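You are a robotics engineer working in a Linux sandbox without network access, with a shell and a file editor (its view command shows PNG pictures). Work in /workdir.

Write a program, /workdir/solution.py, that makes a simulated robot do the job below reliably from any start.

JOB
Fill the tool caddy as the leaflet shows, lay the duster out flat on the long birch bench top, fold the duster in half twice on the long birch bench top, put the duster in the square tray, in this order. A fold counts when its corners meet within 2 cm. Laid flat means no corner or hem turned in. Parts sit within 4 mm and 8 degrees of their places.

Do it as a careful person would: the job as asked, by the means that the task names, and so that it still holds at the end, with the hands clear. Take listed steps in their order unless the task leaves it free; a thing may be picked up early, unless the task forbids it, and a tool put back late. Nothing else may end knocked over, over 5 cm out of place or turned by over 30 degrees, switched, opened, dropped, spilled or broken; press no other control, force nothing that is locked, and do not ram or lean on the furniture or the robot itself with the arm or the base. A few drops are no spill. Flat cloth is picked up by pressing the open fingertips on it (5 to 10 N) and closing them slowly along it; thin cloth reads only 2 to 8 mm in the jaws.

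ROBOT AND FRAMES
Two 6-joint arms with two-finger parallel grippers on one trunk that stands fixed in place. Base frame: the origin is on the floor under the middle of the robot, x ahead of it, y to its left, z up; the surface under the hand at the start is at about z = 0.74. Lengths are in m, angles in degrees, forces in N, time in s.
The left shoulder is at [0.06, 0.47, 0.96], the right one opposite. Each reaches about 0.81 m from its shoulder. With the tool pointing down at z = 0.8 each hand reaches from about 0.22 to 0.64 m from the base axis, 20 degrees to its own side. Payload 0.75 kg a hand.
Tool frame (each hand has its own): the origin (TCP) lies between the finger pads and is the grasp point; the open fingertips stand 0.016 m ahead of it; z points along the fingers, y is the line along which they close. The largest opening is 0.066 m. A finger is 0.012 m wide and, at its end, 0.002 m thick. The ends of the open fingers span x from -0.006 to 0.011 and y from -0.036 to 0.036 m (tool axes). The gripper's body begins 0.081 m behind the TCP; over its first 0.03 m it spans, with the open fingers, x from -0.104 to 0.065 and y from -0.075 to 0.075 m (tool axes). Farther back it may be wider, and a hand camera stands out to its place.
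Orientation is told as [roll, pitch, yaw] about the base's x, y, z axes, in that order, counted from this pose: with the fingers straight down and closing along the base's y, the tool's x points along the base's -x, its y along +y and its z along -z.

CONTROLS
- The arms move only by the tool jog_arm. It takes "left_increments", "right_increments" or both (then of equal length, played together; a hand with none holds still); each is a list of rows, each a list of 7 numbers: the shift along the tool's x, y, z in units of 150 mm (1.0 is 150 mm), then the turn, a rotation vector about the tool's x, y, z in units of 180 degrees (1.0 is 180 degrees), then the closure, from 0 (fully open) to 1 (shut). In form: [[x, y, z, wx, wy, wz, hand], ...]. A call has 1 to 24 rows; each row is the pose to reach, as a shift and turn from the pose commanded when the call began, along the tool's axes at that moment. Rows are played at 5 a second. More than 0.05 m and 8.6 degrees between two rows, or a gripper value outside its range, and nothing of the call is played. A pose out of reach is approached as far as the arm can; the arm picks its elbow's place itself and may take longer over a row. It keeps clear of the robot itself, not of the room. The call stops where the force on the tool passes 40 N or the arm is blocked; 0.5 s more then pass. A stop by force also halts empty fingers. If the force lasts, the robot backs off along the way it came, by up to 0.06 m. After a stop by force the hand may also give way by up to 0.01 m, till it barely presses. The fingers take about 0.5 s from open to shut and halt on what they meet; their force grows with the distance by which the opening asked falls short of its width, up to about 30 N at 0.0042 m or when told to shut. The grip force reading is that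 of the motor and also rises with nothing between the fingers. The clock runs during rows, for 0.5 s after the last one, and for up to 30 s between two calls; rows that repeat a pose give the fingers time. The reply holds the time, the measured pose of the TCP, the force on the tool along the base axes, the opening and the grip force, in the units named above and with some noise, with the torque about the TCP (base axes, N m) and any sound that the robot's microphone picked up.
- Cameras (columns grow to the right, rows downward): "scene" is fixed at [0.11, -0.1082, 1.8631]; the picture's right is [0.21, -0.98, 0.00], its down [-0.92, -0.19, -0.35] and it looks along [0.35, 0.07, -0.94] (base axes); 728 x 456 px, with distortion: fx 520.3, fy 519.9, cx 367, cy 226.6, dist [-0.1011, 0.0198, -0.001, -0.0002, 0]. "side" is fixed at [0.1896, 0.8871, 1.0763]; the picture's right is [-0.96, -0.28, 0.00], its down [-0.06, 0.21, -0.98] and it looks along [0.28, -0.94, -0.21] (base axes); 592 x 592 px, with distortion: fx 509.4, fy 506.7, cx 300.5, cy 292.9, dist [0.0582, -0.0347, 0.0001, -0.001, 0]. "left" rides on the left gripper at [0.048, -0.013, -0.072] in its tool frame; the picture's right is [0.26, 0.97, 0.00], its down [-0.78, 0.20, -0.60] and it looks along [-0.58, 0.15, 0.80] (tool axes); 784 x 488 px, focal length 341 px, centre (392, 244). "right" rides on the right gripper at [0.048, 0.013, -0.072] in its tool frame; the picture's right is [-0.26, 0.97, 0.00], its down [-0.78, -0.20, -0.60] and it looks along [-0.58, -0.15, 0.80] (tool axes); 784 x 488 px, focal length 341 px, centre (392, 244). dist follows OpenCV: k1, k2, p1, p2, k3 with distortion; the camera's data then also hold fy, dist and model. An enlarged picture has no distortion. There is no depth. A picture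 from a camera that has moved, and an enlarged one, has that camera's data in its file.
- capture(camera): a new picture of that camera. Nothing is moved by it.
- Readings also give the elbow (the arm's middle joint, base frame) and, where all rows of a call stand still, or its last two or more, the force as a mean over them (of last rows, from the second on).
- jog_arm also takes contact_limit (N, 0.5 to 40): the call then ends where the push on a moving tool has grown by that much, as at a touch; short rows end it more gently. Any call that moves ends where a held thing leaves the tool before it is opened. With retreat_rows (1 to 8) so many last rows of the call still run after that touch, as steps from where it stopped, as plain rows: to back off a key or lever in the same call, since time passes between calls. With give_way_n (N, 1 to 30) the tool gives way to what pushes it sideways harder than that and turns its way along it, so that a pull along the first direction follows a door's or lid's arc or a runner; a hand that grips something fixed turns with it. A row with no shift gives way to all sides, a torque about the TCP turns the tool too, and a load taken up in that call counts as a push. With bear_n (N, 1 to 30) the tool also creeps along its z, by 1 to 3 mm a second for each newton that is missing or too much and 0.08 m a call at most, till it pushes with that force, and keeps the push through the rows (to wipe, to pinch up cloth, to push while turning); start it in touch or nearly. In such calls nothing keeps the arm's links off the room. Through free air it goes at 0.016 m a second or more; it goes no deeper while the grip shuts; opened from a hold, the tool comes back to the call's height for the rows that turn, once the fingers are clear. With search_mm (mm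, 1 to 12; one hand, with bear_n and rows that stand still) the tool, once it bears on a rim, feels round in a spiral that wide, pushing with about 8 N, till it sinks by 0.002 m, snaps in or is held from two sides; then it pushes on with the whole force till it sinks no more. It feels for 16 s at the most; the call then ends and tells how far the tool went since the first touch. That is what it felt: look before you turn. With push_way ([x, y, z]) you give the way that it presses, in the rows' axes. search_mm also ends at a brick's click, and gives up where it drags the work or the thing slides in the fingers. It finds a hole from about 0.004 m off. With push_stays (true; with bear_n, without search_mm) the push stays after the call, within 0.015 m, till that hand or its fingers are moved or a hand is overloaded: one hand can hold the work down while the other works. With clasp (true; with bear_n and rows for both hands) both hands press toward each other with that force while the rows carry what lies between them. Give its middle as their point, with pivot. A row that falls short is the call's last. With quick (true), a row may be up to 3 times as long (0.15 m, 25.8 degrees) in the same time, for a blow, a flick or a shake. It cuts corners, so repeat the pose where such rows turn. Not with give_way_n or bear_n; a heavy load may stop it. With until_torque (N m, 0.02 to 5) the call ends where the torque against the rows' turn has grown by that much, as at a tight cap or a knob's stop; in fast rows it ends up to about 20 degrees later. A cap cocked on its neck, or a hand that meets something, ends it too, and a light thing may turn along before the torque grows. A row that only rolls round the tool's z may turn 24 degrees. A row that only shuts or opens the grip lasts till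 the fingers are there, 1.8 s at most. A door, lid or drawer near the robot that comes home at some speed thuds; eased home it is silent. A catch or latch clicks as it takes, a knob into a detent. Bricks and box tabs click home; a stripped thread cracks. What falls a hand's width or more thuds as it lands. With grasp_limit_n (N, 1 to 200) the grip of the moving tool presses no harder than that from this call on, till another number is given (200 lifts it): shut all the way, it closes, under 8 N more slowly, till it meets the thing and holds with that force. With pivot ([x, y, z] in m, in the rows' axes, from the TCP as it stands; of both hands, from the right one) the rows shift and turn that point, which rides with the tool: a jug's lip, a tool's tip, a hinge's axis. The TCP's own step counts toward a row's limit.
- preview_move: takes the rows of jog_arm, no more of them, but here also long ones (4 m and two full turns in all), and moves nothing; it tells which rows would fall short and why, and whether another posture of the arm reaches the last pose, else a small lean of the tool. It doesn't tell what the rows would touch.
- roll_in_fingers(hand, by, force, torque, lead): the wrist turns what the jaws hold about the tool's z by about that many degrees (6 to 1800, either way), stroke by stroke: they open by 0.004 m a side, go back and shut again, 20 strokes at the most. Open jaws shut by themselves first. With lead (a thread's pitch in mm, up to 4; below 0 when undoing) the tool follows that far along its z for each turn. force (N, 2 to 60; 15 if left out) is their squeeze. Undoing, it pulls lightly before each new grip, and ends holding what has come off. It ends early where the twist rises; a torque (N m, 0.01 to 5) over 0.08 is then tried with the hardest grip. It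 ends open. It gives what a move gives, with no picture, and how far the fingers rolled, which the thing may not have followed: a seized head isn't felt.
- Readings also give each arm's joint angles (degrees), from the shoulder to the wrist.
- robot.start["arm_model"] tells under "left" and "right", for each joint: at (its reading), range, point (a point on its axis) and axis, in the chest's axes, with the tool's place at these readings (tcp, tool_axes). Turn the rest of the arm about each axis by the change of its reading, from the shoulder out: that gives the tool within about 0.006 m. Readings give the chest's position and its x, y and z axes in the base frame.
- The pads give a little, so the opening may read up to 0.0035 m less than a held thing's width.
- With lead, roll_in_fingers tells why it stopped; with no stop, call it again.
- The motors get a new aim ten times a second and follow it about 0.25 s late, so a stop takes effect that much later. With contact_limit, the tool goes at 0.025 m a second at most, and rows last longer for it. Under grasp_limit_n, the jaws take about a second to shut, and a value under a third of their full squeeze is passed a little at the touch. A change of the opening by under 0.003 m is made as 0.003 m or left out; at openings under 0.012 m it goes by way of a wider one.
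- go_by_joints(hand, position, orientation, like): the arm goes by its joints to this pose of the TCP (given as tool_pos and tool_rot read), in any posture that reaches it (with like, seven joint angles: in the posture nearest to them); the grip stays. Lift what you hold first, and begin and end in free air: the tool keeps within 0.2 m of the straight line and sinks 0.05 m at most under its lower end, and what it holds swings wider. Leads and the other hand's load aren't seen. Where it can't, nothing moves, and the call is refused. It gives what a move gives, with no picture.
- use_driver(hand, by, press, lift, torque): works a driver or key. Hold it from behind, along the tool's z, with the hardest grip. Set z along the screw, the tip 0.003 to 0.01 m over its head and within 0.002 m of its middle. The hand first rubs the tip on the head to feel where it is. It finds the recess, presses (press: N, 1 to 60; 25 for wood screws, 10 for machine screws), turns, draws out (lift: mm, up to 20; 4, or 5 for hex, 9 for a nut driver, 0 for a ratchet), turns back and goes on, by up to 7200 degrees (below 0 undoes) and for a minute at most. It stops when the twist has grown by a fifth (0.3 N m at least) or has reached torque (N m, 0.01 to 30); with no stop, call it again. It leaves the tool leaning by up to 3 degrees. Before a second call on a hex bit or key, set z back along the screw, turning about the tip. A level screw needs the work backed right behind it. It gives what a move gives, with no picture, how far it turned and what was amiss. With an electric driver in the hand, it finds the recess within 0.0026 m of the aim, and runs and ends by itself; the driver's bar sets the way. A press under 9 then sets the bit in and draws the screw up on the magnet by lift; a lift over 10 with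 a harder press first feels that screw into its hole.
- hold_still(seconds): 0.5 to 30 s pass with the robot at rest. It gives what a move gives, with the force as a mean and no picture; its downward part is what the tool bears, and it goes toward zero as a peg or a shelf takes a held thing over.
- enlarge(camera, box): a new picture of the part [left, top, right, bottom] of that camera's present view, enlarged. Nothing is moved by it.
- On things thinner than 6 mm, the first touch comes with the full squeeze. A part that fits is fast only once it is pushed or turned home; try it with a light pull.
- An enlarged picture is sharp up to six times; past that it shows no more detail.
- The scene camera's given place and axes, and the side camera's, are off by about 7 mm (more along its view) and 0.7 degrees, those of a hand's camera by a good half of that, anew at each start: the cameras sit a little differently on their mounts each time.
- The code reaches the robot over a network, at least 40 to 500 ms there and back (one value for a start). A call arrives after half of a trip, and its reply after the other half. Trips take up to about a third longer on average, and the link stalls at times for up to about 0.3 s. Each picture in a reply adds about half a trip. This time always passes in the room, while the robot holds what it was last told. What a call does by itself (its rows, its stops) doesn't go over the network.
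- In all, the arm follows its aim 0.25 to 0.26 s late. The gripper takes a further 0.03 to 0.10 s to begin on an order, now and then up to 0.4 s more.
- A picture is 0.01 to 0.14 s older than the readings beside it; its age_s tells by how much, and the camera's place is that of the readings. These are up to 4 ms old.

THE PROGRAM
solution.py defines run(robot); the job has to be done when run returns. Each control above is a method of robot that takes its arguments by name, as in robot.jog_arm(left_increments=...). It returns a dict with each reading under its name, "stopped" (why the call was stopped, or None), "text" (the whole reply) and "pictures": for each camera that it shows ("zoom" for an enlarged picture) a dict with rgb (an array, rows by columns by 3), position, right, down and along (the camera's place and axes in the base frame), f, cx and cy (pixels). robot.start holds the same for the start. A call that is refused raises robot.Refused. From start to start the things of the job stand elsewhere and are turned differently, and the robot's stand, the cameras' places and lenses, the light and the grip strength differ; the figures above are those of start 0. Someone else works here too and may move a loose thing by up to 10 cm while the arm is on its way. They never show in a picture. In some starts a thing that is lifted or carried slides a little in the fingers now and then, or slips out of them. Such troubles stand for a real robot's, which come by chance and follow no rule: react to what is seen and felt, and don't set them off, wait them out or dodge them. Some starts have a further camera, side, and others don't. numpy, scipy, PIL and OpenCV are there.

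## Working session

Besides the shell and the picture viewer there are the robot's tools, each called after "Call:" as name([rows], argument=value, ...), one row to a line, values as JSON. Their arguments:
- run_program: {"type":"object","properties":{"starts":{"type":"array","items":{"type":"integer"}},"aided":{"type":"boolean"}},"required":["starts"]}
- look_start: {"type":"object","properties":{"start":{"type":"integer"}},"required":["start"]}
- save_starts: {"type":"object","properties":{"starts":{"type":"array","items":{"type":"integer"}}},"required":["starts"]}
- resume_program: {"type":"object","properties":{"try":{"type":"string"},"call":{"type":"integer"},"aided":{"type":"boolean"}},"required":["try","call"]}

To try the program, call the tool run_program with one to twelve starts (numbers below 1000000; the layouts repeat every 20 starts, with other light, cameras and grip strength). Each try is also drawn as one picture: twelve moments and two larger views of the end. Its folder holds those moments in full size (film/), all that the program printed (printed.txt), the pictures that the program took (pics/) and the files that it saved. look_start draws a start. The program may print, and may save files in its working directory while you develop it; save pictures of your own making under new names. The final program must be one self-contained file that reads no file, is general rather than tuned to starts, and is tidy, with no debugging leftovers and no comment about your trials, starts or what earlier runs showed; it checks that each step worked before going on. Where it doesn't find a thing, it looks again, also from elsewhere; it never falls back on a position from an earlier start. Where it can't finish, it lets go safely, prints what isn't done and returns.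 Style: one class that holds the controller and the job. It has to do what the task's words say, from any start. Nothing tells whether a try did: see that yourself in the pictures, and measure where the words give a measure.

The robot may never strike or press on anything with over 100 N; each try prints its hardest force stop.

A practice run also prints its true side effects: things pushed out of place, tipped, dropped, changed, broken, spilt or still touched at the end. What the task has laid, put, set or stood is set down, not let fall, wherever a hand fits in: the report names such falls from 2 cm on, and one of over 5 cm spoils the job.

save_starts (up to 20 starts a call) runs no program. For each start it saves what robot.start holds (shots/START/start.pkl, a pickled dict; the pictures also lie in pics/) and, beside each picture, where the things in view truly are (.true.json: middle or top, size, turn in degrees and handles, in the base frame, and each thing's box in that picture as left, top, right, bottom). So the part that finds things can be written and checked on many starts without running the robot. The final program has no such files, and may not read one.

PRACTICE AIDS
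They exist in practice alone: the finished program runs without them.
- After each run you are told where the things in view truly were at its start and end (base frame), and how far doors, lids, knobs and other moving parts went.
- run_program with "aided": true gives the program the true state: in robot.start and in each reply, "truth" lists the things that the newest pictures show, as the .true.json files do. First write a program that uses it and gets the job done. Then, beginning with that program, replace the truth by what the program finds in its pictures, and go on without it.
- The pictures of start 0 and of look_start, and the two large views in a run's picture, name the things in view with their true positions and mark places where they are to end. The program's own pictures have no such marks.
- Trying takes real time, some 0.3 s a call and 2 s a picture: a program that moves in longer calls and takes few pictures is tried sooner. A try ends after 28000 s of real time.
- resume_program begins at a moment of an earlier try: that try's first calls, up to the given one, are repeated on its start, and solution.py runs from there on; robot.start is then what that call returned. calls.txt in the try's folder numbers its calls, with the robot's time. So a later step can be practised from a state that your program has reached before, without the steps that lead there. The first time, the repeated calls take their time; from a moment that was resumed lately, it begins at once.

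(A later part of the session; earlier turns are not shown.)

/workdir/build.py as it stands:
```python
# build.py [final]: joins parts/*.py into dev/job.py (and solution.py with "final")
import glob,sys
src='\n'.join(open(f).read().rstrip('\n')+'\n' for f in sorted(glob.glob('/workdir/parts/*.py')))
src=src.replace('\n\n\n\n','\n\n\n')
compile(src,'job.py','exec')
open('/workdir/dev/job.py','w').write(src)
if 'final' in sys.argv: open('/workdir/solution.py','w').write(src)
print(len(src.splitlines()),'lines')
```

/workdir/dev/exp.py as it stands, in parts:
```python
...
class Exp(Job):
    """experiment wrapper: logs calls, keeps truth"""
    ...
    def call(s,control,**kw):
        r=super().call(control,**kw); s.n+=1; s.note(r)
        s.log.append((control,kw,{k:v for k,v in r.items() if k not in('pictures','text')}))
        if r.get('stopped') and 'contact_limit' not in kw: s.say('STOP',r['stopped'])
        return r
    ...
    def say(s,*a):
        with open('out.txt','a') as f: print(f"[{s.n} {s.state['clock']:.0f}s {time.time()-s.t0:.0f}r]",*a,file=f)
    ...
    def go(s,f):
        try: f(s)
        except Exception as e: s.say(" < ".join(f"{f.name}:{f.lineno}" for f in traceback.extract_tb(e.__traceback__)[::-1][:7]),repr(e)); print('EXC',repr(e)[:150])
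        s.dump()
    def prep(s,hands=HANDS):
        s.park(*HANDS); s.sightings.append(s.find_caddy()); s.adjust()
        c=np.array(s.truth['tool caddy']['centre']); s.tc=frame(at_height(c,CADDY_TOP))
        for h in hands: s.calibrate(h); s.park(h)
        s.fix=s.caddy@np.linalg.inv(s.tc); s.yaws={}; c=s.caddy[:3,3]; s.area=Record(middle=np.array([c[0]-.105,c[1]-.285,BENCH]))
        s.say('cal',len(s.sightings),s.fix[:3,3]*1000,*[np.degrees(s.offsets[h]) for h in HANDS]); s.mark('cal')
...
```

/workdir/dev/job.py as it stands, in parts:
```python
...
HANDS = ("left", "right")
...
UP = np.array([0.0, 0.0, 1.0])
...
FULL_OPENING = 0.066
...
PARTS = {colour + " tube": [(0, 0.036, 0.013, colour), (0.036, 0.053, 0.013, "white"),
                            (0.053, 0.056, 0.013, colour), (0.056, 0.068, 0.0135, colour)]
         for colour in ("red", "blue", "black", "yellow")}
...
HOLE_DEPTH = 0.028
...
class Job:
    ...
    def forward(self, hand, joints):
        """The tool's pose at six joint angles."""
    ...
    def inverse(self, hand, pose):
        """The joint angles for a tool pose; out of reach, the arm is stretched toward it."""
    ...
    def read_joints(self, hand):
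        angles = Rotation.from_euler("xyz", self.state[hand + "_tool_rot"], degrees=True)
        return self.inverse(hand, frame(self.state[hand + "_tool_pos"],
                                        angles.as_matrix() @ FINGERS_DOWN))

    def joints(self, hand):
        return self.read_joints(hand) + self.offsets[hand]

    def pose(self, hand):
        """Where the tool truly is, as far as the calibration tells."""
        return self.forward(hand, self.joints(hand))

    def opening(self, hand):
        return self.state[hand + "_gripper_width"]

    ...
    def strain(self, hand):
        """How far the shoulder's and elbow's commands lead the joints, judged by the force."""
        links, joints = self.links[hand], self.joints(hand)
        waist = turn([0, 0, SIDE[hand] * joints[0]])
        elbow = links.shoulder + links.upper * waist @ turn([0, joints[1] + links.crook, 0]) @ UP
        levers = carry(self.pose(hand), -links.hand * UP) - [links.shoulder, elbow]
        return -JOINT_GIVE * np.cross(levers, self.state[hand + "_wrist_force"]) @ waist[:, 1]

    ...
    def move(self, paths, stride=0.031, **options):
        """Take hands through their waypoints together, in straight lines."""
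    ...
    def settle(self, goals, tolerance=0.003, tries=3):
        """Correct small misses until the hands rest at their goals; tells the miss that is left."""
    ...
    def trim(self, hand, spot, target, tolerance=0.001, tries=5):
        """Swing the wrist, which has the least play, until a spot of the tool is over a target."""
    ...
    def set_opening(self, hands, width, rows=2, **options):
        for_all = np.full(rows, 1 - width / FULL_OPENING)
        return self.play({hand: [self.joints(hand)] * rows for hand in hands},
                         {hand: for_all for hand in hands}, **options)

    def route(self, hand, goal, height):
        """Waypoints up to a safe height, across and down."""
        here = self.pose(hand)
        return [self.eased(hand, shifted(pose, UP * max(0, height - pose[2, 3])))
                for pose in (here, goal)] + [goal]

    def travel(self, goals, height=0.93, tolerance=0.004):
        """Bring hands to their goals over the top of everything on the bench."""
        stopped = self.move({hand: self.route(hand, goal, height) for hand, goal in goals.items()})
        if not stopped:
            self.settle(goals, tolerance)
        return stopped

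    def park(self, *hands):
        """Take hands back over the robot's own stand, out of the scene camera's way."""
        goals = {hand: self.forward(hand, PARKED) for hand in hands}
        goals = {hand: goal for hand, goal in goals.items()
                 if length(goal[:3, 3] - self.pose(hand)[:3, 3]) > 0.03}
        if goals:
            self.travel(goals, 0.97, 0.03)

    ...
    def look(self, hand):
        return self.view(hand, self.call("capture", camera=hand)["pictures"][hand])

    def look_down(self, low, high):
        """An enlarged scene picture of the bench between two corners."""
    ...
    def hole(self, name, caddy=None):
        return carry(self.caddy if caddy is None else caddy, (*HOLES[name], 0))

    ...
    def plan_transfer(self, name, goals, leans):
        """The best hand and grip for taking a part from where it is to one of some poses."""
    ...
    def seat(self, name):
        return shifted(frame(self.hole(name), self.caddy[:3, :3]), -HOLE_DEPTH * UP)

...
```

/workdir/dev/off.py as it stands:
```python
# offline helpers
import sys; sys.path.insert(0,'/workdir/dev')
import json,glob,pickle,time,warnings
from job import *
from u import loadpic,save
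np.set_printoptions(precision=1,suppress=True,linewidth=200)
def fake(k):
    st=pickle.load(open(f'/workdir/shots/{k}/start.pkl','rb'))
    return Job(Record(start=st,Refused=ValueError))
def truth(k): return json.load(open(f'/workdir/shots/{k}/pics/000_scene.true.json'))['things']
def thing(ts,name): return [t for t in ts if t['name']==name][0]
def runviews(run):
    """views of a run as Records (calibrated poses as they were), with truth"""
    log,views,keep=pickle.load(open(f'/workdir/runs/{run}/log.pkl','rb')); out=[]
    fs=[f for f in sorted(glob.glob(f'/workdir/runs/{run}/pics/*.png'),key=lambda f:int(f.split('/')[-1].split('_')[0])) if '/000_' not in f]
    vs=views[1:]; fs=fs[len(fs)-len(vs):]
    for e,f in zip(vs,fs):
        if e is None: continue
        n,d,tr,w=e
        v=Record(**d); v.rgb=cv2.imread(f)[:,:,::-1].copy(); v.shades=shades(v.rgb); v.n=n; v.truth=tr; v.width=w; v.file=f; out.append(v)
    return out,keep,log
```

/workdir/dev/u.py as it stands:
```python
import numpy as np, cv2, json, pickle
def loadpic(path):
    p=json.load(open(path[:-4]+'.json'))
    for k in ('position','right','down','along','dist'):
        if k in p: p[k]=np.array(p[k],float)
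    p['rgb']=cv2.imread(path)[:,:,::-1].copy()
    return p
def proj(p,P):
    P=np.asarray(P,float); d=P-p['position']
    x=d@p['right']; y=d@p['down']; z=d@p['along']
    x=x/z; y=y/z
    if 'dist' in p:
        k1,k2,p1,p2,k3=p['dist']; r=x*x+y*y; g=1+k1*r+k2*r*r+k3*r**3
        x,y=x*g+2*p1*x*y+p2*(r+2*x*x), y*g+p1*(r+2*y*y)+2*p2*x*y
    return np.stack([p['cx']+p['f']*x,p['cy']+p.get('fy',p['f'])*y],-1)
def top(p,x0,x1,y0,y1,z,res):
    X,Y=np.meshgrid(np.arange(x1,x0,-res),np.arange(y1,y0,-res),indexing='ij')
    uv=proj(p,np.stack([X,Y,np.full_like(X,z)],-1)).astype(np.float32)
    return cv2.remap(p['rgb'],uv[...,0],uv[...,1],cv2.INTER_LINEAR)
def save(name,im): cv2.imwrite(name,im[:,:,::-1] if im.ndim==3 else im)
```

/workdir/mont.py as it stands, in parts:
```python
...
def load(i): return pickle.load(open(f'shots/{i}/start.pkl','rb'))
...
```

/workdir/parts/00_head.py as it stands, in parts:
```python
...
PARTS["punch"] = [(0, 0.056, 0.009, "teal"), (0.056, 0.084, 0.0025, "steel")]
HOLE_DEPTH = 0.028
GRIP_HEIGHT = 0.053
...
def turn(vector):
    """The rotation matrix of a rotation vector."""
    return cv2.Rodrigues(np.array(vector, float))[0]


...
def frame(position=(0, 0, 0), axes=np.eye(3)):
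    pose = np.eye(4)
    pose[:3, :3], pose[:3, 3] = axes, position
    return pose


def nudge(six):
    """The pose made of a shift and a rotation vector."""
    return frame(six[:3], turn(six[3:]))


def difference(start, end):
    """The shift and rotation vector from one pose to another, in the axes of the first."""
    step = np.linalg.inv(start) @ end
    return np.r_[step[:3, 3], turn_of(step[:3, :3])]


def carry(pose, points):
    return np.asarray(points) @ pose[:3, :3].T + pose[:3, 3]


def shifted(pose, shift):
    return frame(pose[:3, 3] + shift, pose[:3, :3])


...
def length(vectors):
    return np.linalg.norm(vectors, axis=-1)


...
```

```bash
cd /workdir && cat >> dev/exp.py <<'E'
COL=['black','blue','red','yellow']
def parts_of(ts,fix=np.eye(4)):
    out={}; tubes=[t for t in ts if t['name']=='parts tube']
    if len(tubes)<4: tubes=[]
    for n,t in list(zip([c+' tube' for c in COL],tubes))+[(n,t) for t in ts for n in('dropper','punch') if n in t['name']]:
        R=turn([0,0,np.radians(t['yaw'])])
        if t['tilt']>45: R=np.array([[0,1,0],[0,0,-1],[-1,0,0.]])
        out[n]=fix@frame(np.array(t['centre'])-R[:,2]*t['size'][2]/2,R)
    return out
E
cat > solution.py <<'E'
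import sys; sys.path.insert(0,'/workdir/dev')
from exp import *
def tr(s,tag,name):
    ts=[t for t in s.all if any(k in t['name'] for k in('tube','dropper','punch'))]
    p=s.pose(s.h)[:3,3]; t=min(ts,key=lambda t:length(np.array(t['centre'])-p))
    s.say(tag,name,'c',(carry(s.fix,t['centre'])-s.hole(name))*1000,'tilt',t['tilt'],'yaw',t['yaw'],'in tool',carry(np.linalg.inv(s.pose(s.h)),carry(s.fix,t['centre']))*1000,'F',s.state[s.h+'_wrist_force'],'w',s.opening(s.h),s.state[s.h+'_finger_force'])
def survey(s):
    s.park(*HANDS); c=s.caddy[:3,3]; s.look_down(c[:2]-(.27,.26),c[:2]+(.08,.16)); s.parts=parts_of(s.all,s.fix)
def main(s):
    s.prep(); s.board=shifted(s.caddy,[-.085,0,0])
    for name in PARTS:
        survey(s)
        p=s.plan_transfer(name,[s.seat(name)],range(0,33,4))
        if p is None: s.say('no plan',name); continue
        h=s.h=p.hand; s.say(name,h,round(p.cost,1),np.degrees(np.arcsin(p.grip[0,2])).round())
        s.closure[h]=1-(p.width+.016)/FULL_OPENING
        s.travel({h:shifted(p.start,.055*UP)},.9); s.look(h); tr(s,'hover',name)
        part=parts_of(s.all,s.fix).get(name,s.parts[name])
        if length(part[:3,3]-s.parts[name][:3,3])>.003: s.say('MOVED',(part[:3,3]-s.parts[name][:3,3])*1000)
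        s.move({h:p.start},stride=.015); s.settle({h:p.start},.002,2); s.trim(h,np.zeros(3),p.start[:3,3],.0007); s.look(h); tr(s,'low',name)
        s.set_opening([h],0,3,grasp_limit_n=15); held=np.linalg.inv(s.pose(h))@s.parts[name]; held[1,3]=0
        s.look(h); tr(s,'shut',name)
        foot=held[:3,3]; hole=s.hole(name)
        over=shifted(p.end,(HOLE_DEPTH+.012)*UP)
        st=s.move({h:s.route(h,over,.9)},stride=.025); s.settle({h:over},.003); s.look(h); tr(s,'over',name)
        s.move({h:shifted(s.pose(h),hole+.003*UP-carry(s.pose(h),foot))},stride=.004)
        s.trim(h,foot,hole,.0005); s.look(h); tr(s,'rim',name); s.say('foot',(carry(s.pose(h),foot)-hole)*1000)
        for d in (.008,.018,.031):
            s.move({h:shifted(s.pose(h),hole-d*UP-carry(s.pose(h),foot))},stride=.004)
            s.say('foot',d,(carry(s.pose(h),foot)-hole)*1000,s.state[h+'_wrist_force'])
        s.look(h); tr(s,'in',name)
        s.set_opening([h],p.width+.012,3); s.move({h:shifted(s.pose(h),.06*UP)},stride=.015); s.look(h); tr(s,'after',name)
    survey(s); s.say({n:((q[:3,3]-s.hole(n))*1000).round(1).tolist() for n,q in s.parts.items()},s.truth['tool caddy'])
def run(robot): Exp(robot).go(main)
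E
```

```text
(no output)
```

Call:
run_program(starts=[40,43,47], aided=true)

```text
start 40: the program ran to its end; ended at 239 s after 173 calls; force stops 0; side effects: none; picture: runs/014_start40/film.png
truly, at the start (base frame, m): parts tube middle [0.394, 0.044, 0.783], turned 16.0 degrees; parts tube middle [0.456, 0.061, 0.783], turned 40.0 degrees; parts tube middle [0.456, 0.205, 0.783], turned 17.0 degrees; parts tube middle [0.387, 0.169, 0.783], turned -112.0 degrees; gear oil dropper middle [0.342, 0.16, 0.789], turned -168.0 degrees; round pin punch middle [0.43, 0.13, 0.791], turned -90.0 degrees; duster middle [0.494, -0.188, 0.756], its own corners [[0.578, -0.139, 0.741], [0.59, -0.223, 0.748], [0.405, -0.196, 0.741], [0.432, -0.128, 0.741]], 27% lying open; long birch bench top top [0.67, -0.16, 0.74], turned -90.0 degrees; square tray top [0.413, -0.469, 0.744], turned -93.0 degrees; caddy board middle [0.45, 0.13, 0.744], turned -90.0 degrees; tool caddy middle [0.535, 0.13, 0.766], turned -90.0 degrees
truly, at the end (base frame, m): parts tube middle [0.559, 0.186, 0.793], turned 29.0 degrees; parts tube middle [0.559, 0.13, 0.793], turned 60.0 degrees; parts tube middle [0.532, 0.068, 0.796], turned -97.0 degrees; parts tube middle [0.513, 0.185, 0.793], turned -150.0 degrees; gear oil dropper middle [0.513, 0.129, 0.799], turned -90.0 degrees; round pin punch middle [0.43, 0.13, 0.791], turned -90.0 degrees; duster middle [0.494, -0.188, 0.756], its own corners [[0.578, -0.139, 0.741], [0.59, -0.223, 0.748], [0.405, -0.196, 0.741], [0.432, -0.128, 0.741]], 27% lying open; long birch bench top top [0.67, -0.16, 0.74], turned -90.0 degrees; square tray top [0.413, -0.469, 0.744], turned -93.0 degrees

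start 43: the program ran to its end; ended at 376 s after 209 calls; force stops 1, the hardest at 40 N; side effects: ca black on the floor; picture: runs/014_start43/film.png
truly, at the start (base frame, m): parts tube middle [0.401, 0.04, 0.783], turned -117.0 degrees; parts tube middle [0.375, -0.025, 0.783], turned -70.0 degrees; parts tube middle [0.382, 0.166, 0.783], turned -61.0 degrees; parts tube middle [0.374, 0.11, 0.783], turned 51.0 degrees; gear oil dropper middle [0.438, 0.118, 0.789], turned 41.0 degrees; round pin punch middle [0.43, 0.08, 0.791], turned -90.0 degrees; duster middle [0.439, -0.237, 0.758], its own corners [[0.489, -0.17, 0.741], [0.534, -0.237, 0.744], [0.353, -0.282, 0.741], [0.368, -0.16, 0.751]], 29% lying open; long birch bench top top [0.67, -0.21, 0.74], turned -90.0 degrees; square tray top [0.427, -0.499, 0.744], turned -82.0 degrees; caddy board middle [0.45, 0.08, 0.744], turned -90.0 degrees; tool caddy middle [0.535, 0.08, 0.766], turned -90.0 degrees
truly, at the end (base frame, m): parts tube middle [0.053, 0.126, 0.013], turned 42.0 degrees; parts tube middle [0.568, 0.075, 0.817], turned -42.0 degrees; parts tube middle [0.492, -0.122, 0.753], turned -83.0 degrees; parts tube middle [0.334, 0.193, 0.762], turned -2.0 degrees; gear oil dropper middle [0.483, 0.081, 0.795], turned 178.0 degrees; round pin punch middle [0.517, 0.019, 0.825], turned -122.0 degrees; duster middle [0.439, -0.238, 0.758], its own corners [[0.49, -0.177, 0.741], [0.534, -0.237, 0.744], [0.353, -0.282, 0.741], [0.369, -0.161, 0.751]], 29% lying open; long birch bench top top [0.67, -0.21, 0.74], turned -90.0 degrees; square tray top [0.427, -0.499, 0.744], turned -82.0 degrees

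start 47: the program ran to its end; ended at 328 s after 203 calls; force stops 0; side effects: none; picture: runs/014_start47/film.png
truly, at the start (base frame, m): parts tube middle [0.443, 0.181, 0.783], turned -153.0 degrees; parts tube middle [0.352, 0.246, 0.783], turned -158.0 degrees; parts tube middle [0.395, 0.219, 0.783], turned -91.0 degrees; parts tube middle [0.331, 0.319, 0.783], turned -7.0 degrees; gear oil dropper middle [0.426, 0.307, 0.789], turned 170.0 degrees; round pin punch middle [0.43, 0.23, 0.791], turned -90.0 degrees; duster middle [0.395, -0.046, 0.755], its own corners [[0.454, 0.007, 0.741], [0.491, -0.063, 0.749], [0.304, -0.065, 0.741], [0.346, 0.037, 0.741]], 27% lying open; long birch bench top top [0.67, -0.06, 0.74], turned -90.0 degrees; square tray top [0.403, -0.341, 0.744], turned -84.0 degrees; caddy board middle [0.45, 0.23, 0.744], turned -90.0 degrees; tool caddy middle [0.535, 0.23, 0.766], turned -90.0 degrees; square tray middle [0.403, -0.341, 0.752], turned -84.0 degrees
truly, at the end (base frame, m): parts tube middle [0.56, 0.286, 0.793], turned -135.0 degrees; parts tube middle [0.56, 0.23, 0.793], turned -165.0 degrees; parts tube middle [0.559, 0.174, 0.793], turned -106.0 degrees; parts tube middle [0.514, 0.286, 0.793], turned 0.0 degrees; gear oil dropper middle [0.513, 0.229, 0.799], turned 180.0 degrees; round pin punch middle [0.514, 0.173, 0.801], turned -76.0 degrees; duster middle [0.395, -0.046, 0.755], its own corners [[0.454, 0.007, 0.741], [0.491, -0.063, 0.749], [0.304, -0.065, 0.741], [0.346, 0.037, 0.741]], 27% lying open; long birch bench top top [0.67, -0.06, 0.74], turned -90.0 degrees; square tray top [0.403, -0.341, 0.744], turned -84.0 degrees; square tray middle [0.403, -0.341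, 0.752], turned -84.0 degrees
```

```bash
cd /workdir && cut -c1-190 runs/014_start40/out.txt | head -48; echo; cut -c1-190 runs/014_start43/out.txt | head -42; tail -1 runs/014_start43/out.txt
```

```text
[35 57s 42r] cal 15 [-1.6 -2.9  0. ] [-0.1 -0.1 -0.2  0.5  1.1 -1.5] [ 0.1  0.  -0.1 -0.2  0.5  4. ]
[35 57s 42r] MARK cal
[36 57s 43r] red tube left 0.8 20.0
[40 64s 47r] hover red tube c [-102.7  130.4    0. ] tilt 0 yaw 17.0 in tool [25.2  0.7 69.1] F [1.1, -0.9, -5.0] w 0.042 0.1
[44 68s 50r] low red tube c [-102.7  130.4    0. ] tilt 0 yaw 17.0 in tool [ 6.4  0.4 17.2] F [-4.5, 5.4, 2.4] w 0.042 0.0
[46 70s 52r] shut red tube c [-100.7  128.4    1. ] tilt 2 yaw 17.0 in tool [ 6.3 -0.1 17.1] F [-0.1, 1.5, 1.8] w 0.0249 14.5
[48 74s 55r] over red tube c [ 1. -1. 45.] tilt 2 yaw -30.0 in tool [ 6.4  0.5 17.6] F [0.2, -1.1, 2.8] w 0.0249 14.8
[51 76s 58r] rim red tube c [ 3. -2. 34.] tilt 2 yaw -30.0 in tool [ 5.6  0.7 18. ] F [-3.8, 2.1, 1.6] w 0.0249 15.7
[51 76s 58r] foot [ 0.1 -0.3 -0.4]
[52 78s 59r] foot 0.008 [ 4.5 -2.2 -1.2] [5.8, -3.9, 7.6]
[53 80s 60r] foot 0.018 [ 7.1 -3.1 -1.5] [4.7, -3.5, 10.5]
[54 83s 63r] foot 0.031 [  9.4  -5.9 -15.5] [4.5, -3.0, 16.9]
[55 83s 64r] in red tube c [ 7. -3. 34.] tilt 4 yaw -33.0 in tool [2.5 0.6 3. ] F [4.5, -3.0, 16.9] w 0.0249 15.3
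[58 87s 67r] after red tube c [-26.1  17.9  13. ] tilt 89 yaw 65.0 in tool [33.5 -3.4 29.1] F [0.8, -0.4, -4.2] w 0.038 0.1
[60 92s 71r] blue tube left 1.6 12.0
[63 98s 74r] hover blue tube c [-101.6  -69.6    0. ] tilt 0 yaw 40.0 in tool [14.5 -0.4 71.2] F [-3.0, 3.0, -1.0] w 0.0418 0.0
[68 102s 77r] low blue tube c [-101.6  -69.6    0. ] tilt 0 yaw 40.0 in tool [ 3.6  0.4 14.9] F [-2.4, 2.3, 2.6] w 0.0418 0.1
[70 104s 79r] shut blue tube c [-102.6  -71.6    0. ] tilt 2 yaw 40.0 in tool [ 3.3 -0.2 14.7] F [0.0, 0.0, 1.5] w 0.0252 13.0
[75 111s 85r] over blue tube c [-1.  1. 50.] tilt 2 yaw 60.0 in tool [ 3.   0.4 14.1] F [6.7, -4.7, -1.9] w 0.0252 12.6
[82 117s 90r] rim blue tube c [ 0.  0. 41.] tilt 2 yaw 60.0 in tool [ 3.3 -0.  14.6] F [-13.1, 10.3, -0.5] w 0.0252 12.3
[82 117s 90r] foot [0.4 0.2 6.9]
[83 119s 91r] foot 0.008 [-0.7 -0.9 -8. ] [0.1, -0.1, 3.8]
[84 120s 93r] foot 0.018 [ -0.2  -0.8 -21.1] [2.3, -2.5, 2.0]
[85 122s 94r] foot 0.031 [  2.2  -0.9 -24. ] [2.5, -1.9, 7.5]
[86 122s 95r] in blue tube c [ 1. -1. 10.] tilt 1 yaw 60.0 in tool [ 3.6  0.  14.6] F [2.5, -1.9, 7.5] w 0.0249 12.6
[89 126s 98r] after blue tube c [ 1.  0. 10.] tilt 0 yaw 60.0 in tool [13.1 -0.1 64.1] F [0.8, -1.5, -4.6] w 0.038 0.0
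[91 131s 102r] black tube left 0.2 8.0
[95 137s 106r] hover black tube c [-163.2 -142.9    0. ] tilt 0 yaw 16.0 in tool [ 6.7 -0.  72.6] F [2.3, -4.2, -3.9] w 0.042 0.0
[98 140s 109r] low black tube c [-163.2 -142.9    0. ] tilt 0 yaw 16.0 in tool [ 2.5  0.5 17.8] F [1.3, -1.6, 3.4] w 0.042 0.1
[100 142s 111r] shut black tube c [-163.2 -142.9    0. ] tilt 1 yaw 16.0 in tool [ 1.3  0.4 16. ] F [1.1, -0.5, 3.1] w 0.0249 15.7
[103 148s 116r] over black tube c [-1. -0. 47.] tilt 1 yaw 30.0 in tool [ 2.1 -0.4 17. ] F [-8.0, 4.6, 1.2] w 0.0249 16.1
[108 152s 120r] rim black tube c [-1. -0. 32.] tilt 1 yaw 29.0 in tool [ 2.8 -0.4 17.4] F [-6.5, 3.4, 0.7] w 0.0249 16.0
[108 152s 120r] foot [-0.2 -0.3 -0.4]
[109 153s 121r] foot 0.008 [-0.2 -0.5 -7.9] [-2.9, 1.7, 3.6]
[110 155s 123r] foot 0.018 [  0.2  -0.7 -18.1] [-3.7, 1.4, 1.5]
[111 157s 125r] foot 0.031 [  2.3  -1.3 -23.4] [0.7, -1.5, 10.3]
[112 157s 125r] in black tube c [ 1. -1. 10.] tilt 1 yaw 29.0 in tool [ 2.5 -0.6 16.4] F [0.7, -1.5, 10.3] w 0.0249 16.0
[115 161s 128r] after black tube c [ 0.  0. 10.] tilt 0 yaw 29.0 in tool [ 2.4  1.  57.5] F [1.6, -0.8, -4.8] w 0.0377 0.0
[117 166s 132r] yellow tube left 0.3 8.0
[120 172s 136r] hover yellow tube c [-124.9  -17.7    0. ] tilt 0 yaw -112.0 in tool [ 9.5 -1.1 71.5] F [0.9, -3.4, -1.7] w 0.0418 0.0
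[123 175s 138r] low yellow tube c [-124.9  -17.7    0. ] tilt 0 yaw -112.0 in tool [ 2.2  0.7 17.8] F [-0.9, 0.0, 1.1] w 0.0418 0.2
[125 177s 140r] shut yellow tube c [-124.9  -18.7    0. ] tilt 1 yaw -112.0 in tool [ 1.4 -1.  17.9] F [-5.0, 4.8, 2.6] w 0.0249 16.4
[127 181s 144r] over yellow tube c [ 2.  0. 45.] tilt 1 yaw -150.0 in tool [ 1.  -0.3 18.1] F [-0.4, -0.9, 2.8] w 0.0249 16.1
[134 187s 149r] rim yellow tube c [ 1.  0. 33.] tilt 1 yaw -150.0 in tool [ 1.1 -0.1 18.5] F [2.9, -1.4, 0.9] w 0.0249 15.7
[134 187s 149r] foot [ 1.  -0.1 -0.4]
[135 188s 150r] foot 0.008 [ 0.1 -1.4 -7.8] [-0.4, 1.0, 2.9]
[136 190s 152r] foot 0.018 [  0.7  -1.6 -17.9] [0.3, -1.6, 3.1]
[137 192s 154r] foot 0.031 [  2.6  -1.9 -24.1] [0.2, -1.1, 12.2]

[33 72s 47r] cal 15 [2.6 0.2 0. ] [-0.3  0.1 -0.3  1.8 -0.8 -2. ] [ 0.4  0.1 -0.6 -1.4 -0.   0.4]
[33 72s 47r] MARK cal
[34 72s 48r] red tube left 1.8 32.0
[37 78s 51r] hover red tube c [-175.1  143.1    0. ] tilt 0 yaw -61.0 in tool [37.8  1.9 60. ] F [6.1, -4.5, -2.4] w 0.0419 0.1
[43 86s 56r] low red tube c [-175.1  143.1    0. ] tilt 0 yaw -61.0 in tool [ 8.4  0.3 14.4] F [0.0, 0.5, 2.3] w 0.0419 0.0
[45 89s 58r] shut red tube c [-174.1  142.1    1. ] tilt 1 yaw -61.0 in tool [ 7.4 -0.2 14.2] F [2.9, -1.6, 1.5] w 0.025 15.8
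[47 94s 63r] over red tube c [-0. -2. 39.] tilt 1 yaw -19.0 in tool [12.2  0.  20.9] F [2.4, -0.8, 3.7] w 0.025 14.1
[54 103s 70r] rim red tube c [-0. -1. 33.] tilt 5 yaw -19.0 in tool [11.2 -0.4 21.1] F [-7.1, 7.0, 6.1] w 0.025 13.6
[54 103s 70r] foot [-0.7  0.9  5.9]
[55 106s 72r] foot 0.008 [ 4.  -2.9  5.7] [-9.8, 8.1, 12.2]
[56 109s 74r] foot 0.018 [ 8.2 -7.1  0.8] [3.3, -3.4, 18.5]
[57 112s 78r] foot 0.031 [  0.8   1.4 -33.9] [3.7, -3.8, 16.3]
[58 112s 79r] in red tube c [-9.9 10.1 23. ] tilt 32 yaw -16.0 in tool [  5.4  -0.4 -11.2] F [3.7, -3.8, 16.3] w 0.025 13.5
[61 117s 83r] after red tube c [-21.9  21.1  13. ] tilt 89 yaw 37.0 in tool [69.2 -7.9 45.4] F [-0.2, 0.5, -4.6] w 0.0379 0.0
[63 123s 87r] blue tube left 3.5 24.0
[67 131s 91r] hover blue tube c [-183.7 -103.8    0. ] tilt 0 yaw -70.0 in tool [30.5 -1.5 68.6] F [0.7, 0.6, -4.7] w 0.0419 0.0
[74 139s 96r] low blue tube c [-183.7 -103.8    0. ] tilt 0 yaw -70.0 in tool [ 7.6  0.1 16. ] F [1.5, -3.6, 0.7] w 0.0419 0.1
[76 142s 99r] shut blue tube c [-183.7 -103.8    0. ] tilt 0 yaw -70.0 in tool [ 5.2  0.2 15.7] F [-1.8, 0.9, 2.5] w 0.025 15.2
[79 149s 105r] over blue tube c [ 3. -0. 48.] tilt 0 yaw -45.0 in tool [ 4.7  0.5 16.4] F [7.2, -6.2, 1.1] w 0.025 15.4
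[86 157s 113r] rim blue tube c [ 0.  1. 34.] tilt 0 yaw -45.0 in tool [ 4.7  0.3 15.7] F [2.4, -3.1, 2.1] w 0.025 15.6
[86 157s 113r] foot [-0.3  0.8 -0.2]
[87 159s 114r] foot 0.008 [ 1.7 -0.4 -0.4] [-7.1, 8.1, 5.3]
[88 162s 117r] foot 0.018 [ 9.5 -3.3 -0.6] [3.5, -2.9, 15.7]
[89 165s 120r] foot 0.031 [ 11.9  -5.7 -10.9] [1.7, 0.9, 18.8]
[90 165s 121r] in blue tube c [ 7. -4. 34.] tilt 2 yaw -44.0 in tool [ 1.2 -0.6  5.3] F [1.7, 0.9, 18.8] w 0.0251 14.1
[93 170s 127r] after blue tube c [ 8.  -5.1 34. ] tilt 0 yaw -44.0 in tool [15.5  1.8 52.7] F [0.6, -0.4, -5.0] w 0.0381 0.1
[95 176s 131r] black tube left 0.4 16.0
[99 184s 136r] hover black tube c [-157.6  -95.     0. ] tilt 0 yaw -117.0 in tool [21.9  0.5 72.6] F [7.9, -12.6, -1.6] w 0.0419 0.1
[104 190s 140r] low black tube c [-157.6  -95.     0. ] tilt 0 yaw -117.0 in tool [ 4.8  0.4 16.9] F [-5.2, 7.2, 2.5] w 0.0419 0.1
[106 193s 142r] shut black tube c [-155.6  -97.     0. ] tilt 1 yaw -117.0 in tool [ 4.9  0.3 17.3] F [-0.1, -0.9, 0.7] w 0.025 15.2
[111 202s 150r] over black tube c [-2. -2. 47.] tilt 0 yaw -148.0 in tool [ 5.4 -0.7 17.6] F [-4.6, 2.3, -3.2] w 0.0248 16.2
[115 206s 154r] rim black tube c [ 2. -1. 35.] tilt 1 yaw -148.0 in tool [ 5.4  0.1 19.1] F [-11.4, 7.8, 0.9] w 0.0248 15.4
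[115 206s 154r] foot [0.2 0.3 3. ]
[116 209s 156r] foot 0.008 [ 3.3 -1.6  1.2] [5.9, -3.9, 11.1]
[117 212s 159r] foot 0.018 [ 8.9 -4.5  0.7] [3.2, -1.3, 18.2]
[118 215s 162r] foot 0.031 [ -0.5   1.  -33.5] [2.5, -1.1, 17.9]
[119 215s 163r] in black tube c [-13.    7.1  23. ] tilt 35 yaw -140.0 in tool [11.  -0.4 -8.5] F [2.5, -1.1, 17.9] w 0.025 13.8
[122 220s 167r] after black tube c [  9.6 -60.1  34. ] tilt 0 yaw -43.0 in tool [-13.3 -46.   69.3] F [-1.2, 0.0, -5.0] w 0.0379 0.0
[124 225s 171r] yellow tube left 2.7 16.0
[126 231s 174r] hover yellow tube c [-138.2  -25.1    0. ] tilt 0 yaw 51.0 in tool [18.5  0.5 71.2] F [2.0, -1.3, 3.9] w 0.0419 0.1
[131 237s 178r] low yellow tube c [-138.2  -25.1    0. ] tilt 0 yaw 51.0 in tool [ 3.9 -0.5 15.5] F [-1.1, 2.7, 2.7] w 0.0419 0.0
[133 240s 181r] shut yellow tube c [-138.2  -26.1    0. ] tilt 0 yaw 51.0 in tool [ 4.   0.  15.6] F [-2.2, 3.7, 1.4] w 0.0248 15.5
[209 375s 312r] {'black tube': [-504.8, 27.2, -770.0], 'blue tube': [10.0, -5.1, -0.0], 'red tube': [-66.7, -111.6, -30.0], 'yellow tube': [-177.4, 92.1, -21.0], 'dropper': [-28.7, 41.2, 12.0], 'punch': [5.0, -5.0, -0.0]} {'name': 'tool caddy', 'centre': [0.533, 0.079, 0.766], 'size': [0.172, 0.092, 0.034], 'yaw': -92.0, 'tilt': 0, 'foot_top_z': [0.749, 0.783]}
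```

```bash
cd /workdir && cat > t4.py <<'E'
import sys; sys.path.insert(0,"/workdir/dev")
from off import *
np.set_printoptions(precision=2,suppress=True,linewidth=200,floatmode='fixed',sign=' ')
run=sys.argv[1]; k=int(run.split('start')[1])%20; a,b=int(sys.argv[2]),int(sys.argv[3])
log,_,keep=pickle.load(open(f'runs/{run}/log.pkl','rb'))
j=fake(k); j.links=keep['links']; h='left'; prev=None; cmd=None
for i,(c,kw,r) in enumerate(log,1):
    if 'left_tool_pos' not in r: continue
    j.state=r; q=j.read_joints(h)
    rows=kw.get('left_increments')
    if i==a: cmd=j.forward(h,q+np.r_[0,j.strain(h),0,0,0])
    elif i>a and i<=b and rows:
        q0=j.inverse(h,cmd); st=np.array(rows[-1]); cmd=cmd@nudge(np.r_[st[:3]*.15,st[3:6]*np.pi]); q1=j.inverse(h,cmd)
        print(i,len(rows),'dc',np.degrees(q1-q0)[:5],'dq',np.degrees(q-prev)[:5],'lead',np.degrees(q1-q)[:5],'F',np.degrees(j.strain(h)))
    prev=q
E
python t4.py 014_start40 71 86; python t4.py 014_start40 100 112; python t4.py 014_start43 77 88
```

```text
72 1 dc [ 0.60 -1.15  1.11 -0.11 -0.52] dq [ 0.25 -0.06  1.21  0.12 -0.88] lead [ 0.35 -0.29  0.34 -0.23  0.36] F [-0.18  0.38]
73 1 dc [ 0.02 -0.94 -0.38 -0.23  0.37] dq [ 0.01 -0.19  0.03 -0.12  0.52] lead [ 0.36 -1.03 -0.07 -0.34  0.21] F [-1.22 -0.36]
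74 1 dc [ 0.01 -0.19 -0.16 -0.11 -0.28] dq [ 0.01 -0.32  0.22 -0.11 -0.20] lead [ 0.35 -0.89 -0.45 -0.34  0.14] F [-0.73 -0.04]
76 7 dc [-0.04  2.33  0.65 -0.07 -1.43] dq [ 0.05  0.43  0.65 -0.19 -1.76] lead [ 0.27  1.00 -0.45 -0.23  0.47] F [ 0.59  0.02]
77 1 dc [ 0.00  0.00  0.00 -0.09  0.29] dq [ 0.01  0.11 -0.04 -0.24  0.53] lead [ 0.25  0.90 -0.41 -0.07  0.24] F [ 0.49 -0.36]
78 1 dc [-0.00 -0.00  0.00  0.13 -0.14] dq [-0.01  0.14 -0.25  0.25 -0.21] lead [ 0.26  0.76 -0.16 -0.19  0.31] F [ 0.32  0.19]
79 1 dc [-0.00  0.00  0.00 -0.07  0.37] dq [ 0.01 -0.09  0.29 -0.18  0.20] lead [ 0.26  0.84 -0.45 -0.08  0.48] F [ 0.32 -0.09]
80 1 dc [-0.00 -0.00  0.00  0.09 -0.42] dq [ 0.03  0.02 -0.01  0.23 -0.06] lead [ 0.22  0.83 -0.44 -0.21  0.12] F [ 0.39 -0.21]
81 1 dc [ 0.00 -0.00  0.00 -0.27 -0.10] dq [-0.01 -0.01 -0.07 -0.27 -0.10] lead [ 0.23  0.84 -0.36 -0.21  0.11] F [ 0.39 -0.51]
83 7 dc [ 0.14  1.00  1.97 -0.26 -2.05] dq [ 0.25  0.54  1.94 -0.45 -2.76] lead [ 0.13  1.30 -0.33 -0.03  0.83] F [ 0.90  0.47]
84 6 dc [-0.45  0.73  0.55 -0.27 -1.56] dq [-0.00  1.13  0.38 -0.18 -1.44] lead [-0.32  0.89 -0.16 -0.12  0.71] F [ 0.41  0.36]
85 6 dc [-0.08  0.79  0.59 -0.27 -1.46] dq [-0.07  0.22  0.23 -0.23 -0.96] lead [-0.33  1.45  0.21 -0.16  0.20] F [ 1.73  1.02]
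78 1 dc [ 0.03 -0.72  0.68 -0.62 -0.20] dq [ 0.00 -0.00  0.36 -0.73  0.01] lead [ 0.03  0.03  0.72  0.11 -0.21] F [-0.02  0.42]
80 6 dc [ 0.54  0.76  1.77 -0.48 -1.94] dq [ 0.03  0.36  1.50 -0.36 -1.78] lead [ 0.54  0.43  0.99 -0.02 -0.37] F [ 0.78  0.44]
81 1 dc [-0.00 -0.00  0.00  0.51  0.23] dq [-0.02 -0.06  0.55  0.33 -0.10] lead [ 0.56  0.49  0.44  0.16 -0.03] F [ 0.55 -0.01]
82 1 dc [-0.00 -0.00  0.00 -0.16 -0.63] dq [ 0.05  0.03  0.11 -0.01 -0.87] lead [ 0.51  0.46  0.33  0.01  0.20] F [-0.11  0.26]
83 1 dc [ 0.00 -0.00  0.00 -0.17  0.14] dq [-0.02  0.01  0.03  0.10 -0.10] lead [ 0.53  0.45  0.30 -0.26  0.45] F [ 0.28  0.38]
84 1 dc [-0.00 -0.00  0.00 -0.18  0.18] dq [ 0.03  0.03 -0.06 -0.40  0.50] lead [ 0.50  0.42  0.36 -0.03  0.13] F [ 0.56 -0.19]
85 1 dc [-0.00  0.00 -0.00  0.09 -0.12] dq [ 0.01  0.01 -0.01 -0.07  0.04] lead [ 0.48  0.41  0.37  0.13 -0.03] F [ 0.41  0.39]
87 4 dc [ 0.15  0.91 -0.16 -0.43 -0.75] dq [ 0.04  0.08  0.06 -0.36 -0.67] lead [ 0.60  1.24  0.15  0.05 -0.10] F [ 1.49  0.26]
88 8 dc [ 0.08  1.03  1.54 -0.73 -2.44] dq [ 0.03  0.06  0.64 -1.53 -2.73] lead [ 0.65  2.21  1.04  0.86  0.18] F [ 3.59  2.06]Traceback (most recent call last):
  File "/workdir/t4.py", line 13, in <module>
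    q0=j.inverse(h,cmd); st=np.array(rows[-1]); cmd=cmd@nudge(np.r_[st[:3]*.15,st[3:6]*np.pi]); q1=j.inverse(h,cmd)
  File "/workdir/dev/job.py", line 207, in inverse
    wrist = pose[:3, 3] - links.hand * pose[:3, 2] - links.shoulder
            ~~~~^^^^^^^
TypeError: 'NoneType' object is not subscriptable
```

```bash
cd /workdir && sed -i 's/HOLE_DEPTH = 0.028/HOLE_DEPTH = 0.024/' parts/00_head.py && python build.py && grep -n "" runs/014_start40/calls.txt | sed -n 44,52p | cut -c1-150 && cat > solution.py <<'E'
import sys; sys.path.insert(0,'/workdir/dev')
from exp import *
np.set_printoptions(precision=2,suppress=True,linewidth=200,floatmode='fixed',sign=' ')
def main(s):
    h='left'; s.closure[h]=1
    s.move({h:shifted(s.pose(h),.05*UP)}); s.move({h:shifted(s.pose(h),-.015*UP)},stride=.005)
    def series(tag,d,rows,n=6,**kw):
        p0=s.pose(h); q0=s.joints(h); out=[]; t=s.state['clock']
        for i in range(n):
            v=p0[:3,:3].T@np.array(d)/.15
            s.call('jog_arm',left_increments=[[*map(float,v*min(1,(k+1)/max(1,rows-2))),0,0,0,1] for k in range(rows)],**kw)
            out.append(np.r_[(s.pose(h)[:3,3]-p0[:3,3]-(i+1)*np.array(d))*1000,np.degrees(s.joints(h)-q0)])
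        s.say(tag,'dt',round((s.state['clock']-t)/n,2),'\n',np.array(out))
    series('zero',[0,0,0],1,4)
    series('tiny',[0,0,-1e-5],1)
    series('tiny5',[0,0,-1e-5],5)
    series('.5',[0,0,-5e-4],1,8)
    series('2',[0,0,-2e-3],4,6)
    series('2c',[0,0,-2e-3],2,6,contact_limit=5)
def run(robot): Exp(robot,'/workdir/runs/014_start40/cal.pkl').go(main)
E
```

```text
778 lines
44:44 67.7 s capture
45:45 69.7 s jog_arm
46:46 69.8 s capture
47:47 74.2 s jog_arm
48:48 74.2 s capture
49:49 75.7 s jog_arm
50:50 76.4 s jog_arm
51:51 76.5 s capture
52:52 77.9 s jog_arm
```

Call:
resume_program(try="014_start40", call=47, aided=true)

```text
start 40: the program ran to its end; ended at 115 s after 38 calls; force stops 0; side effects: ca red is still touched; ca red does not stay where it was left; picture: runs/015_start40/film.png
truly, at the start (base frame, m): parts tube middle [0.394, 0.044, 0.783], turned 16.0 degrees; parts tube middle [0.456, 0.061, 0.783], turned 40.0 degrees; parts tube middle [0.456, 0.205, 0.783], turned 17.0 degrees; parts tube middle [0.387, 0.169, 0.783], turned -112.0 degrees; gear oil dropper middle [0.342, 0.16, 0.789], turned -168.0 degrees; round pin punch middle [0.43, 0.13, 0.791], turned -90.0 degrees; duster middle [0.494, -0.188, 0.756], its own corners [[0.578, -0.139, 0.741], [0.59, -0.223, 0.748], [0.405, -0.196, 0.741], [0.432, -0.128, 0.741]], 27% lying open; long birch bench top top [0.67, -0.16, 0.74], turned -90.0 degrees; square tray top [0.413, -0.469, 0.744], turned -93.0 degrees; caddy board middle [0.45, 0.13, 0.744], turned -90.0 degrees; tool caddy middle [0.535, 0.13, 0.766], turned -90.0 degrees
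truly, at the end (base frame, m): parts tube middle [0.394, 0.044, 0.783], turned 16.0 degrees; parts tube middle [0.456, 0.061, 0.783], turned 40.0 degrees; parts tube middle [0.561, 0.075, 0.832], turned -30.0 degrees; parts tube middle [0.387, 0.169, 0.783], turned -112.0 degrees; gear oil dropper middle [0.342, 0.16, 0.789], turned -168.0 degrees; round pin punch middle [0.43, 0.13, 0.791], turned -90.0 degrees; duster middle [0.494, -0.188, 0.756], its own corners [[0.578, -0.139, 0.741], [0.59, -0.223, 0.748], [0.405, -0.196, 0.741], [0.432, -0.128, 0.741]], 27% lying open; long birch bench top top [0.67, -0.16, 0.74], turned -90.0 degrees; square tray top [0.413, -0.469, 0.744], turned -93.0 degrees; tool caddy middle [0.535, 0.13, 0.766], turned -90.0 degrees; caddy board middle [0.45, 0.13, 0.744], turned -90.0 degrees; caddy leaflet middle [0.856, -0.034, 0.873], turned -97.0 degrees
```

```bash
cd /workdir && cat runs/015_start40/out.txt | tr -d '[]'
```

```text
41 80s 5r zero dt 0.78 
  0.00  0.10 -0.20 -0.01 -0.01  0.06  0.00 -0.05 -0.01
  0.00  0.20 -0.40 -0.02 -0.02  0.12  0.01 -0.10 -0.02
 -0.00  0.20 -0.50 -0.00  0.08 -0.07 -0.05  0.09  0.12
 -0.00  0.30 -0.70 -0.01  0.07 -0.01 -0.05  0.04  0.11
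47 85s 8r tiny dt 0.77 
  0.00  0.10 -0.09 -0.01 -0.02  0.05  0.00 -0.03 -0.01
  0.00  0.20 -0.28 -0.02 -0.03  0.11  0.01 -0.08 -0.02
 -0.10  0.20 -0.47 -0.01 -0.04  0.18  0.01 -0.14 -0.02
 -0.10  0.30 -0.56 -0.02 -0.06  0.23  0.01 -0.17 -0.03
 -0.10  0.40 -0.75 -0.02  0.03  0.08 -0.00 -0.00 -0.02
 -0.10  0.50 -0.84 -0.03  0.01  0.13  0.00 -0.04 -0.03
53 94s 14r tiny5 dt 1.57 
  0.10  0.20 -0.39 -0.02  0.00  0.07  0.01 -0.07 -0.03
  0.20  0.30 -0.68 -0.04  0.02  0.09  0.02 -0.11 -0.05
  0.20  0.40 -0.87 -0.04  0.01  0.15  0.02 -0.16 -0.06
 -0.00  0.60 -0.96 -0.04  0.02  0.12  0.01 -0.05 -0.05
 -0.00  0.70 -1.05 -0.05  0.01  0.17  0.01 -0.08 -0.06
  0.10  0.80 -1.24 -0.07  0.02  0.19  0.02 -0.10 -0.08
61 101s 19r .5 dt 0.8 
  0.20 -0.20  0.50  0.00 -0.01  0.04  0.01 -0.13 -0.01
  0.30 -0.10  0.90 -0.01  0.00  0.04  0.02 -0.14 -0.02
  0.30 -0.10  1.30 -0.01  0.01  0.05  0.02 -0.16 -0.02
  0.40 -0.20  1.80 -0.01  0.05 -0.03  0.02 -0.12 -0.02
  0.71 -0.50  1.69 -0.01  0.11 -0.01  0.03 -0.30 -0.03
  0.71 -0.50  2.09 -0.01  0.12 -0.00  0.03 -0.31 -0.03
  1.11 -0.70  2.28  0.01  0.16 -0.01 -0.08 -0.46  0.04
  1.11 -0.60  2.68  0.01  0.15  0.04 -0.07 -0.50  0.03
67 109s 25r 2 dt 1.38 
  0.21 -0.10  0.99 -0.01 -0.08  0.40  0.04 -0.51 -0.04
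  0.31 -0.40  1.79  0.01  0.06  0.36  0.03 -0.62 -0.02
  0.72 -0.20  2.19 -0.03  0.19  0.41  0.05 -0.80 -0.08
  0.53 -0.21  2.49 -0.02  0.22  0.68  0.05 -1.10 -0.08
  0.73 -0.21  2.29 -0.02  0.38  0.81  0.02 -1.39  0.02
  0.45  0.29 -0.41 -0.04  0.54  1.38  0.03 -2.02 -0.02
73 115s 31r 2c dt 0.97 
  0.50 -0.30  1.90 -0.01  0.09 -0.13  0.02 -0.06 -0.02
  0.10 -0.20  1.50  0.01  0.29 -0.10 -0.01 -0.09  0.01
  0.82 -0.80  2.59  0.01  0.34  0.05  0.03 -0.59 -0.02
  0.52 -0.50  1.40  0.01  0.58  0.17  0.01 -0.75 -0.02
  1.03 -0.90  2.89  0.00  0.62  0.24  0.04 -1.05 -0.05
  0.04 -0.11  1.00  0.01  0.64  0.90  0.03 -1.54 -0.06
```

```bash
cd /workdir && cat > solution.py <<'E'
import sys; sys.path.insert(0,'/workdir/dev')
from exp import *
np.set_printoptions(precision=2,suppress=True,linewidth=200,floatmode='fixed',sign=' ')
def main(s):
    h='left'; s.closure[h]=1
    s.move({h:shifted(s.pose(h),.05*UP)}); s.move({h:shifted(s.pose(h),-.015*UP)},stride=.005)
    def go(six,rows):
        s.call('jog_arm',left_increments=[[*map(float,np.r_[six[:3]/.15,six[3:]/np.pi]*min(1,(k+1)/max(1,rows-1))),1] for k in range(rows)])
    def series(tag,six,rows,n=6):
        out=[]; p0=None; six=np.array(six,float); back=difference(nudge(six),np.eye(4))
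        for i in range(n+1):
            go(six,rows); go(back,rows)
            if p0 is None: p0=s.pose(h); continue
            out.append(np.r_[(s.pose(h)[:3,3]-p0[:3,3])*1000,np.degrees(difference(p0,s.pose(h))[3:]),np.degrees(s.strain(h))])
        s.say(tag,'\n',np.array(out))
    series('20up',[0,0,-.02,0,0,0],4)
    series('80up',[0,0,-.08,0,0,0],5)
    a=np.radians(.5); L=s.links[h].hand
    series('swing',[L*np.sin(a),0,0,0,a,0],1)
    a=np.radians(20)
    series('roll',[0,0,0,0,0,a],5,4)
def run(robot): Exp(robot,'/workdir/runs/014_start40/cal.pkl').go(main)
E
```

```text
(no output)
```

Call:
resume_program(try="014_start40", call=47, aided=true)

```text
start 40: the program ran to its end; ended at 145 s after 54 calls; force stops 0; side effects: ca red is still touched; picture: runs/016_start40/film.png
truly, at the start (base frame, m): parts tube middle [0.394, 0.044, 0.783], turned 16.0 degrees; parts tube middle [0.456, 0.061, 0.783], turned 40.0 degrees; parts tube middle [0.456, 0.205, 0.783], turned 17.0 degrees; parts tube middle [0.387, 0.169, 0.783], turned -112.0 degrees; gear oil dropper middle [0.342, 0.16, 0.789], turned -168.0 degrees; round pin punch middle [0.43, 0.13, 0.791], turned -90.0 degrees; duster middle [0.494, -0.188, 0.756], its own corners [[0.578, -0.139, 0.741], [0.59, -0.223, 0.748], [0.405, -0.196, 0.741], [0.432, -0.128, 0.741]], 27% lying open; long birch bench top top [0.67, -0.16, 0.74], turned -90.0 degrees; square tray top [0.413, -0.469, 0.744], turned -93.0 degrees; caddy board middle [0.45, 0.13, 0.744], turned -90.0 degrees; tool caddy middle [0.535, 0.13, 0.766], turned -90.0 degrees
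truly, at the end (base frame, m): parts tube middle [0.394, 0.044, 0.783], turned 16.0 degrees; parts tube middle [0.456, 0.061, 0.783], turned 40.0 degrees; parts tube middle [0.559, 0.078, 0.852], turned -31.0 degrees; parts tube middle [0.387, 0.169, 0.783], turned -112.0 degrees; gear oil dropper middle [0.342, 0.16, 0.789], turned -168.0 degrees; round pin punch middle [0.43, 0.13, 0.791], turned -90.0 degrees; duster middle [0.494, -0.188, 0.756], its own corners [[0.578, -0.139, 0.741], [0.59, -0.223, 0.748], [0.405, -0.196, 0.741], [0.432, -0.128, 0.741]], 27% lying open; long birch bench top top [0.67, -0.16, 0.74], turned -90.0 degrees; square tray top [0.413, -0.469, 0.744], turned -93.0 degrees; tool caddy middle [0.535, 0.13, 0.766], turned -90.0 degrees; caddy board middle [0.45, 0.13, 0.744], turned -90.0 degrees; caddy leaflet middle [0.856, -0.034, 0.873], turned -97.0 degrees
```

```bash
cd /workdir && cat runs/016_start40/out.txt | tr -d '[]'
```

```text
51 96s 20r 20up 
  0.30  0.20 -0.59  0.00  0.10 -0.00  0.88 -0.16
  0.49  0.30  1.10  0.00 -0.00  0.00  0.60 -0.22
  0.79  0.30 -0.39 -0.03  0.10 -0.09  0.82 -0.19
  0.90  0.50 -0.20 -0.03 -0.00 -0.09  0.89 -0.07
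  0.49  0.60  0.20 -0.03  0.10 -0.09  0.50 -0.33
  0.99  0.90  0.01 -0.03  0.10 -0.09  0.81 -0.15
65 118s 39r 80up 
  0.09 -0.30  0.91  0.11  0.20  0.00  0.71 -0.23
 -0.01  0.20  1.21  0.01  0.20  0.00  0.85 -0.18
  0.70  1.39 -0.30  0.03 -0.10 -0.19  0.46 -0.38
  0.99  0.99  0.80  0.03 -0.10 -0.19  0.82 -0.18
  1.00  1.09 -0.00  0.03 -0.10 -0.19  0.72 -0.22
  0.90  0.89  0.70  0.03 -0.10 -0.19  0.74 -0.22
79 129s 47r swing 
 -0.10 -0.10  0.60  0.00  0.00  0.00  0.61 -0.31
  0.19 -0.60  1.20  0.00  0.00  0.00  0.59 -0.33
 -0.10 -0.60  0.50 -0.00  0.00  0.00  0.57 -0.35
 -0.40 -0.20 -0.89  0.00  0.20 -0.00  0.47 -0.17
  0.21 -0.80 -1.51 -0.00 -0.10 -0.00  0.28  0.22
 -0.29 -1.20 -3.00  0.06 -0.10  0.19 -0.10  0.13
89 145s 59r roll 
  0.00 -0.60 -0.30  0.10 -0.10  0.00 -0.13  0.25
 -0.70 -0.50 -0.79  0.17  0.10  0.19 -0.25  0.19
 -0.92 -0.00  1.72  0.14  0.30  0.10  0.43 -0.33
 -1.51  0.10 -0.38  0.04  0.40  0.09  0.18 -0.44
```

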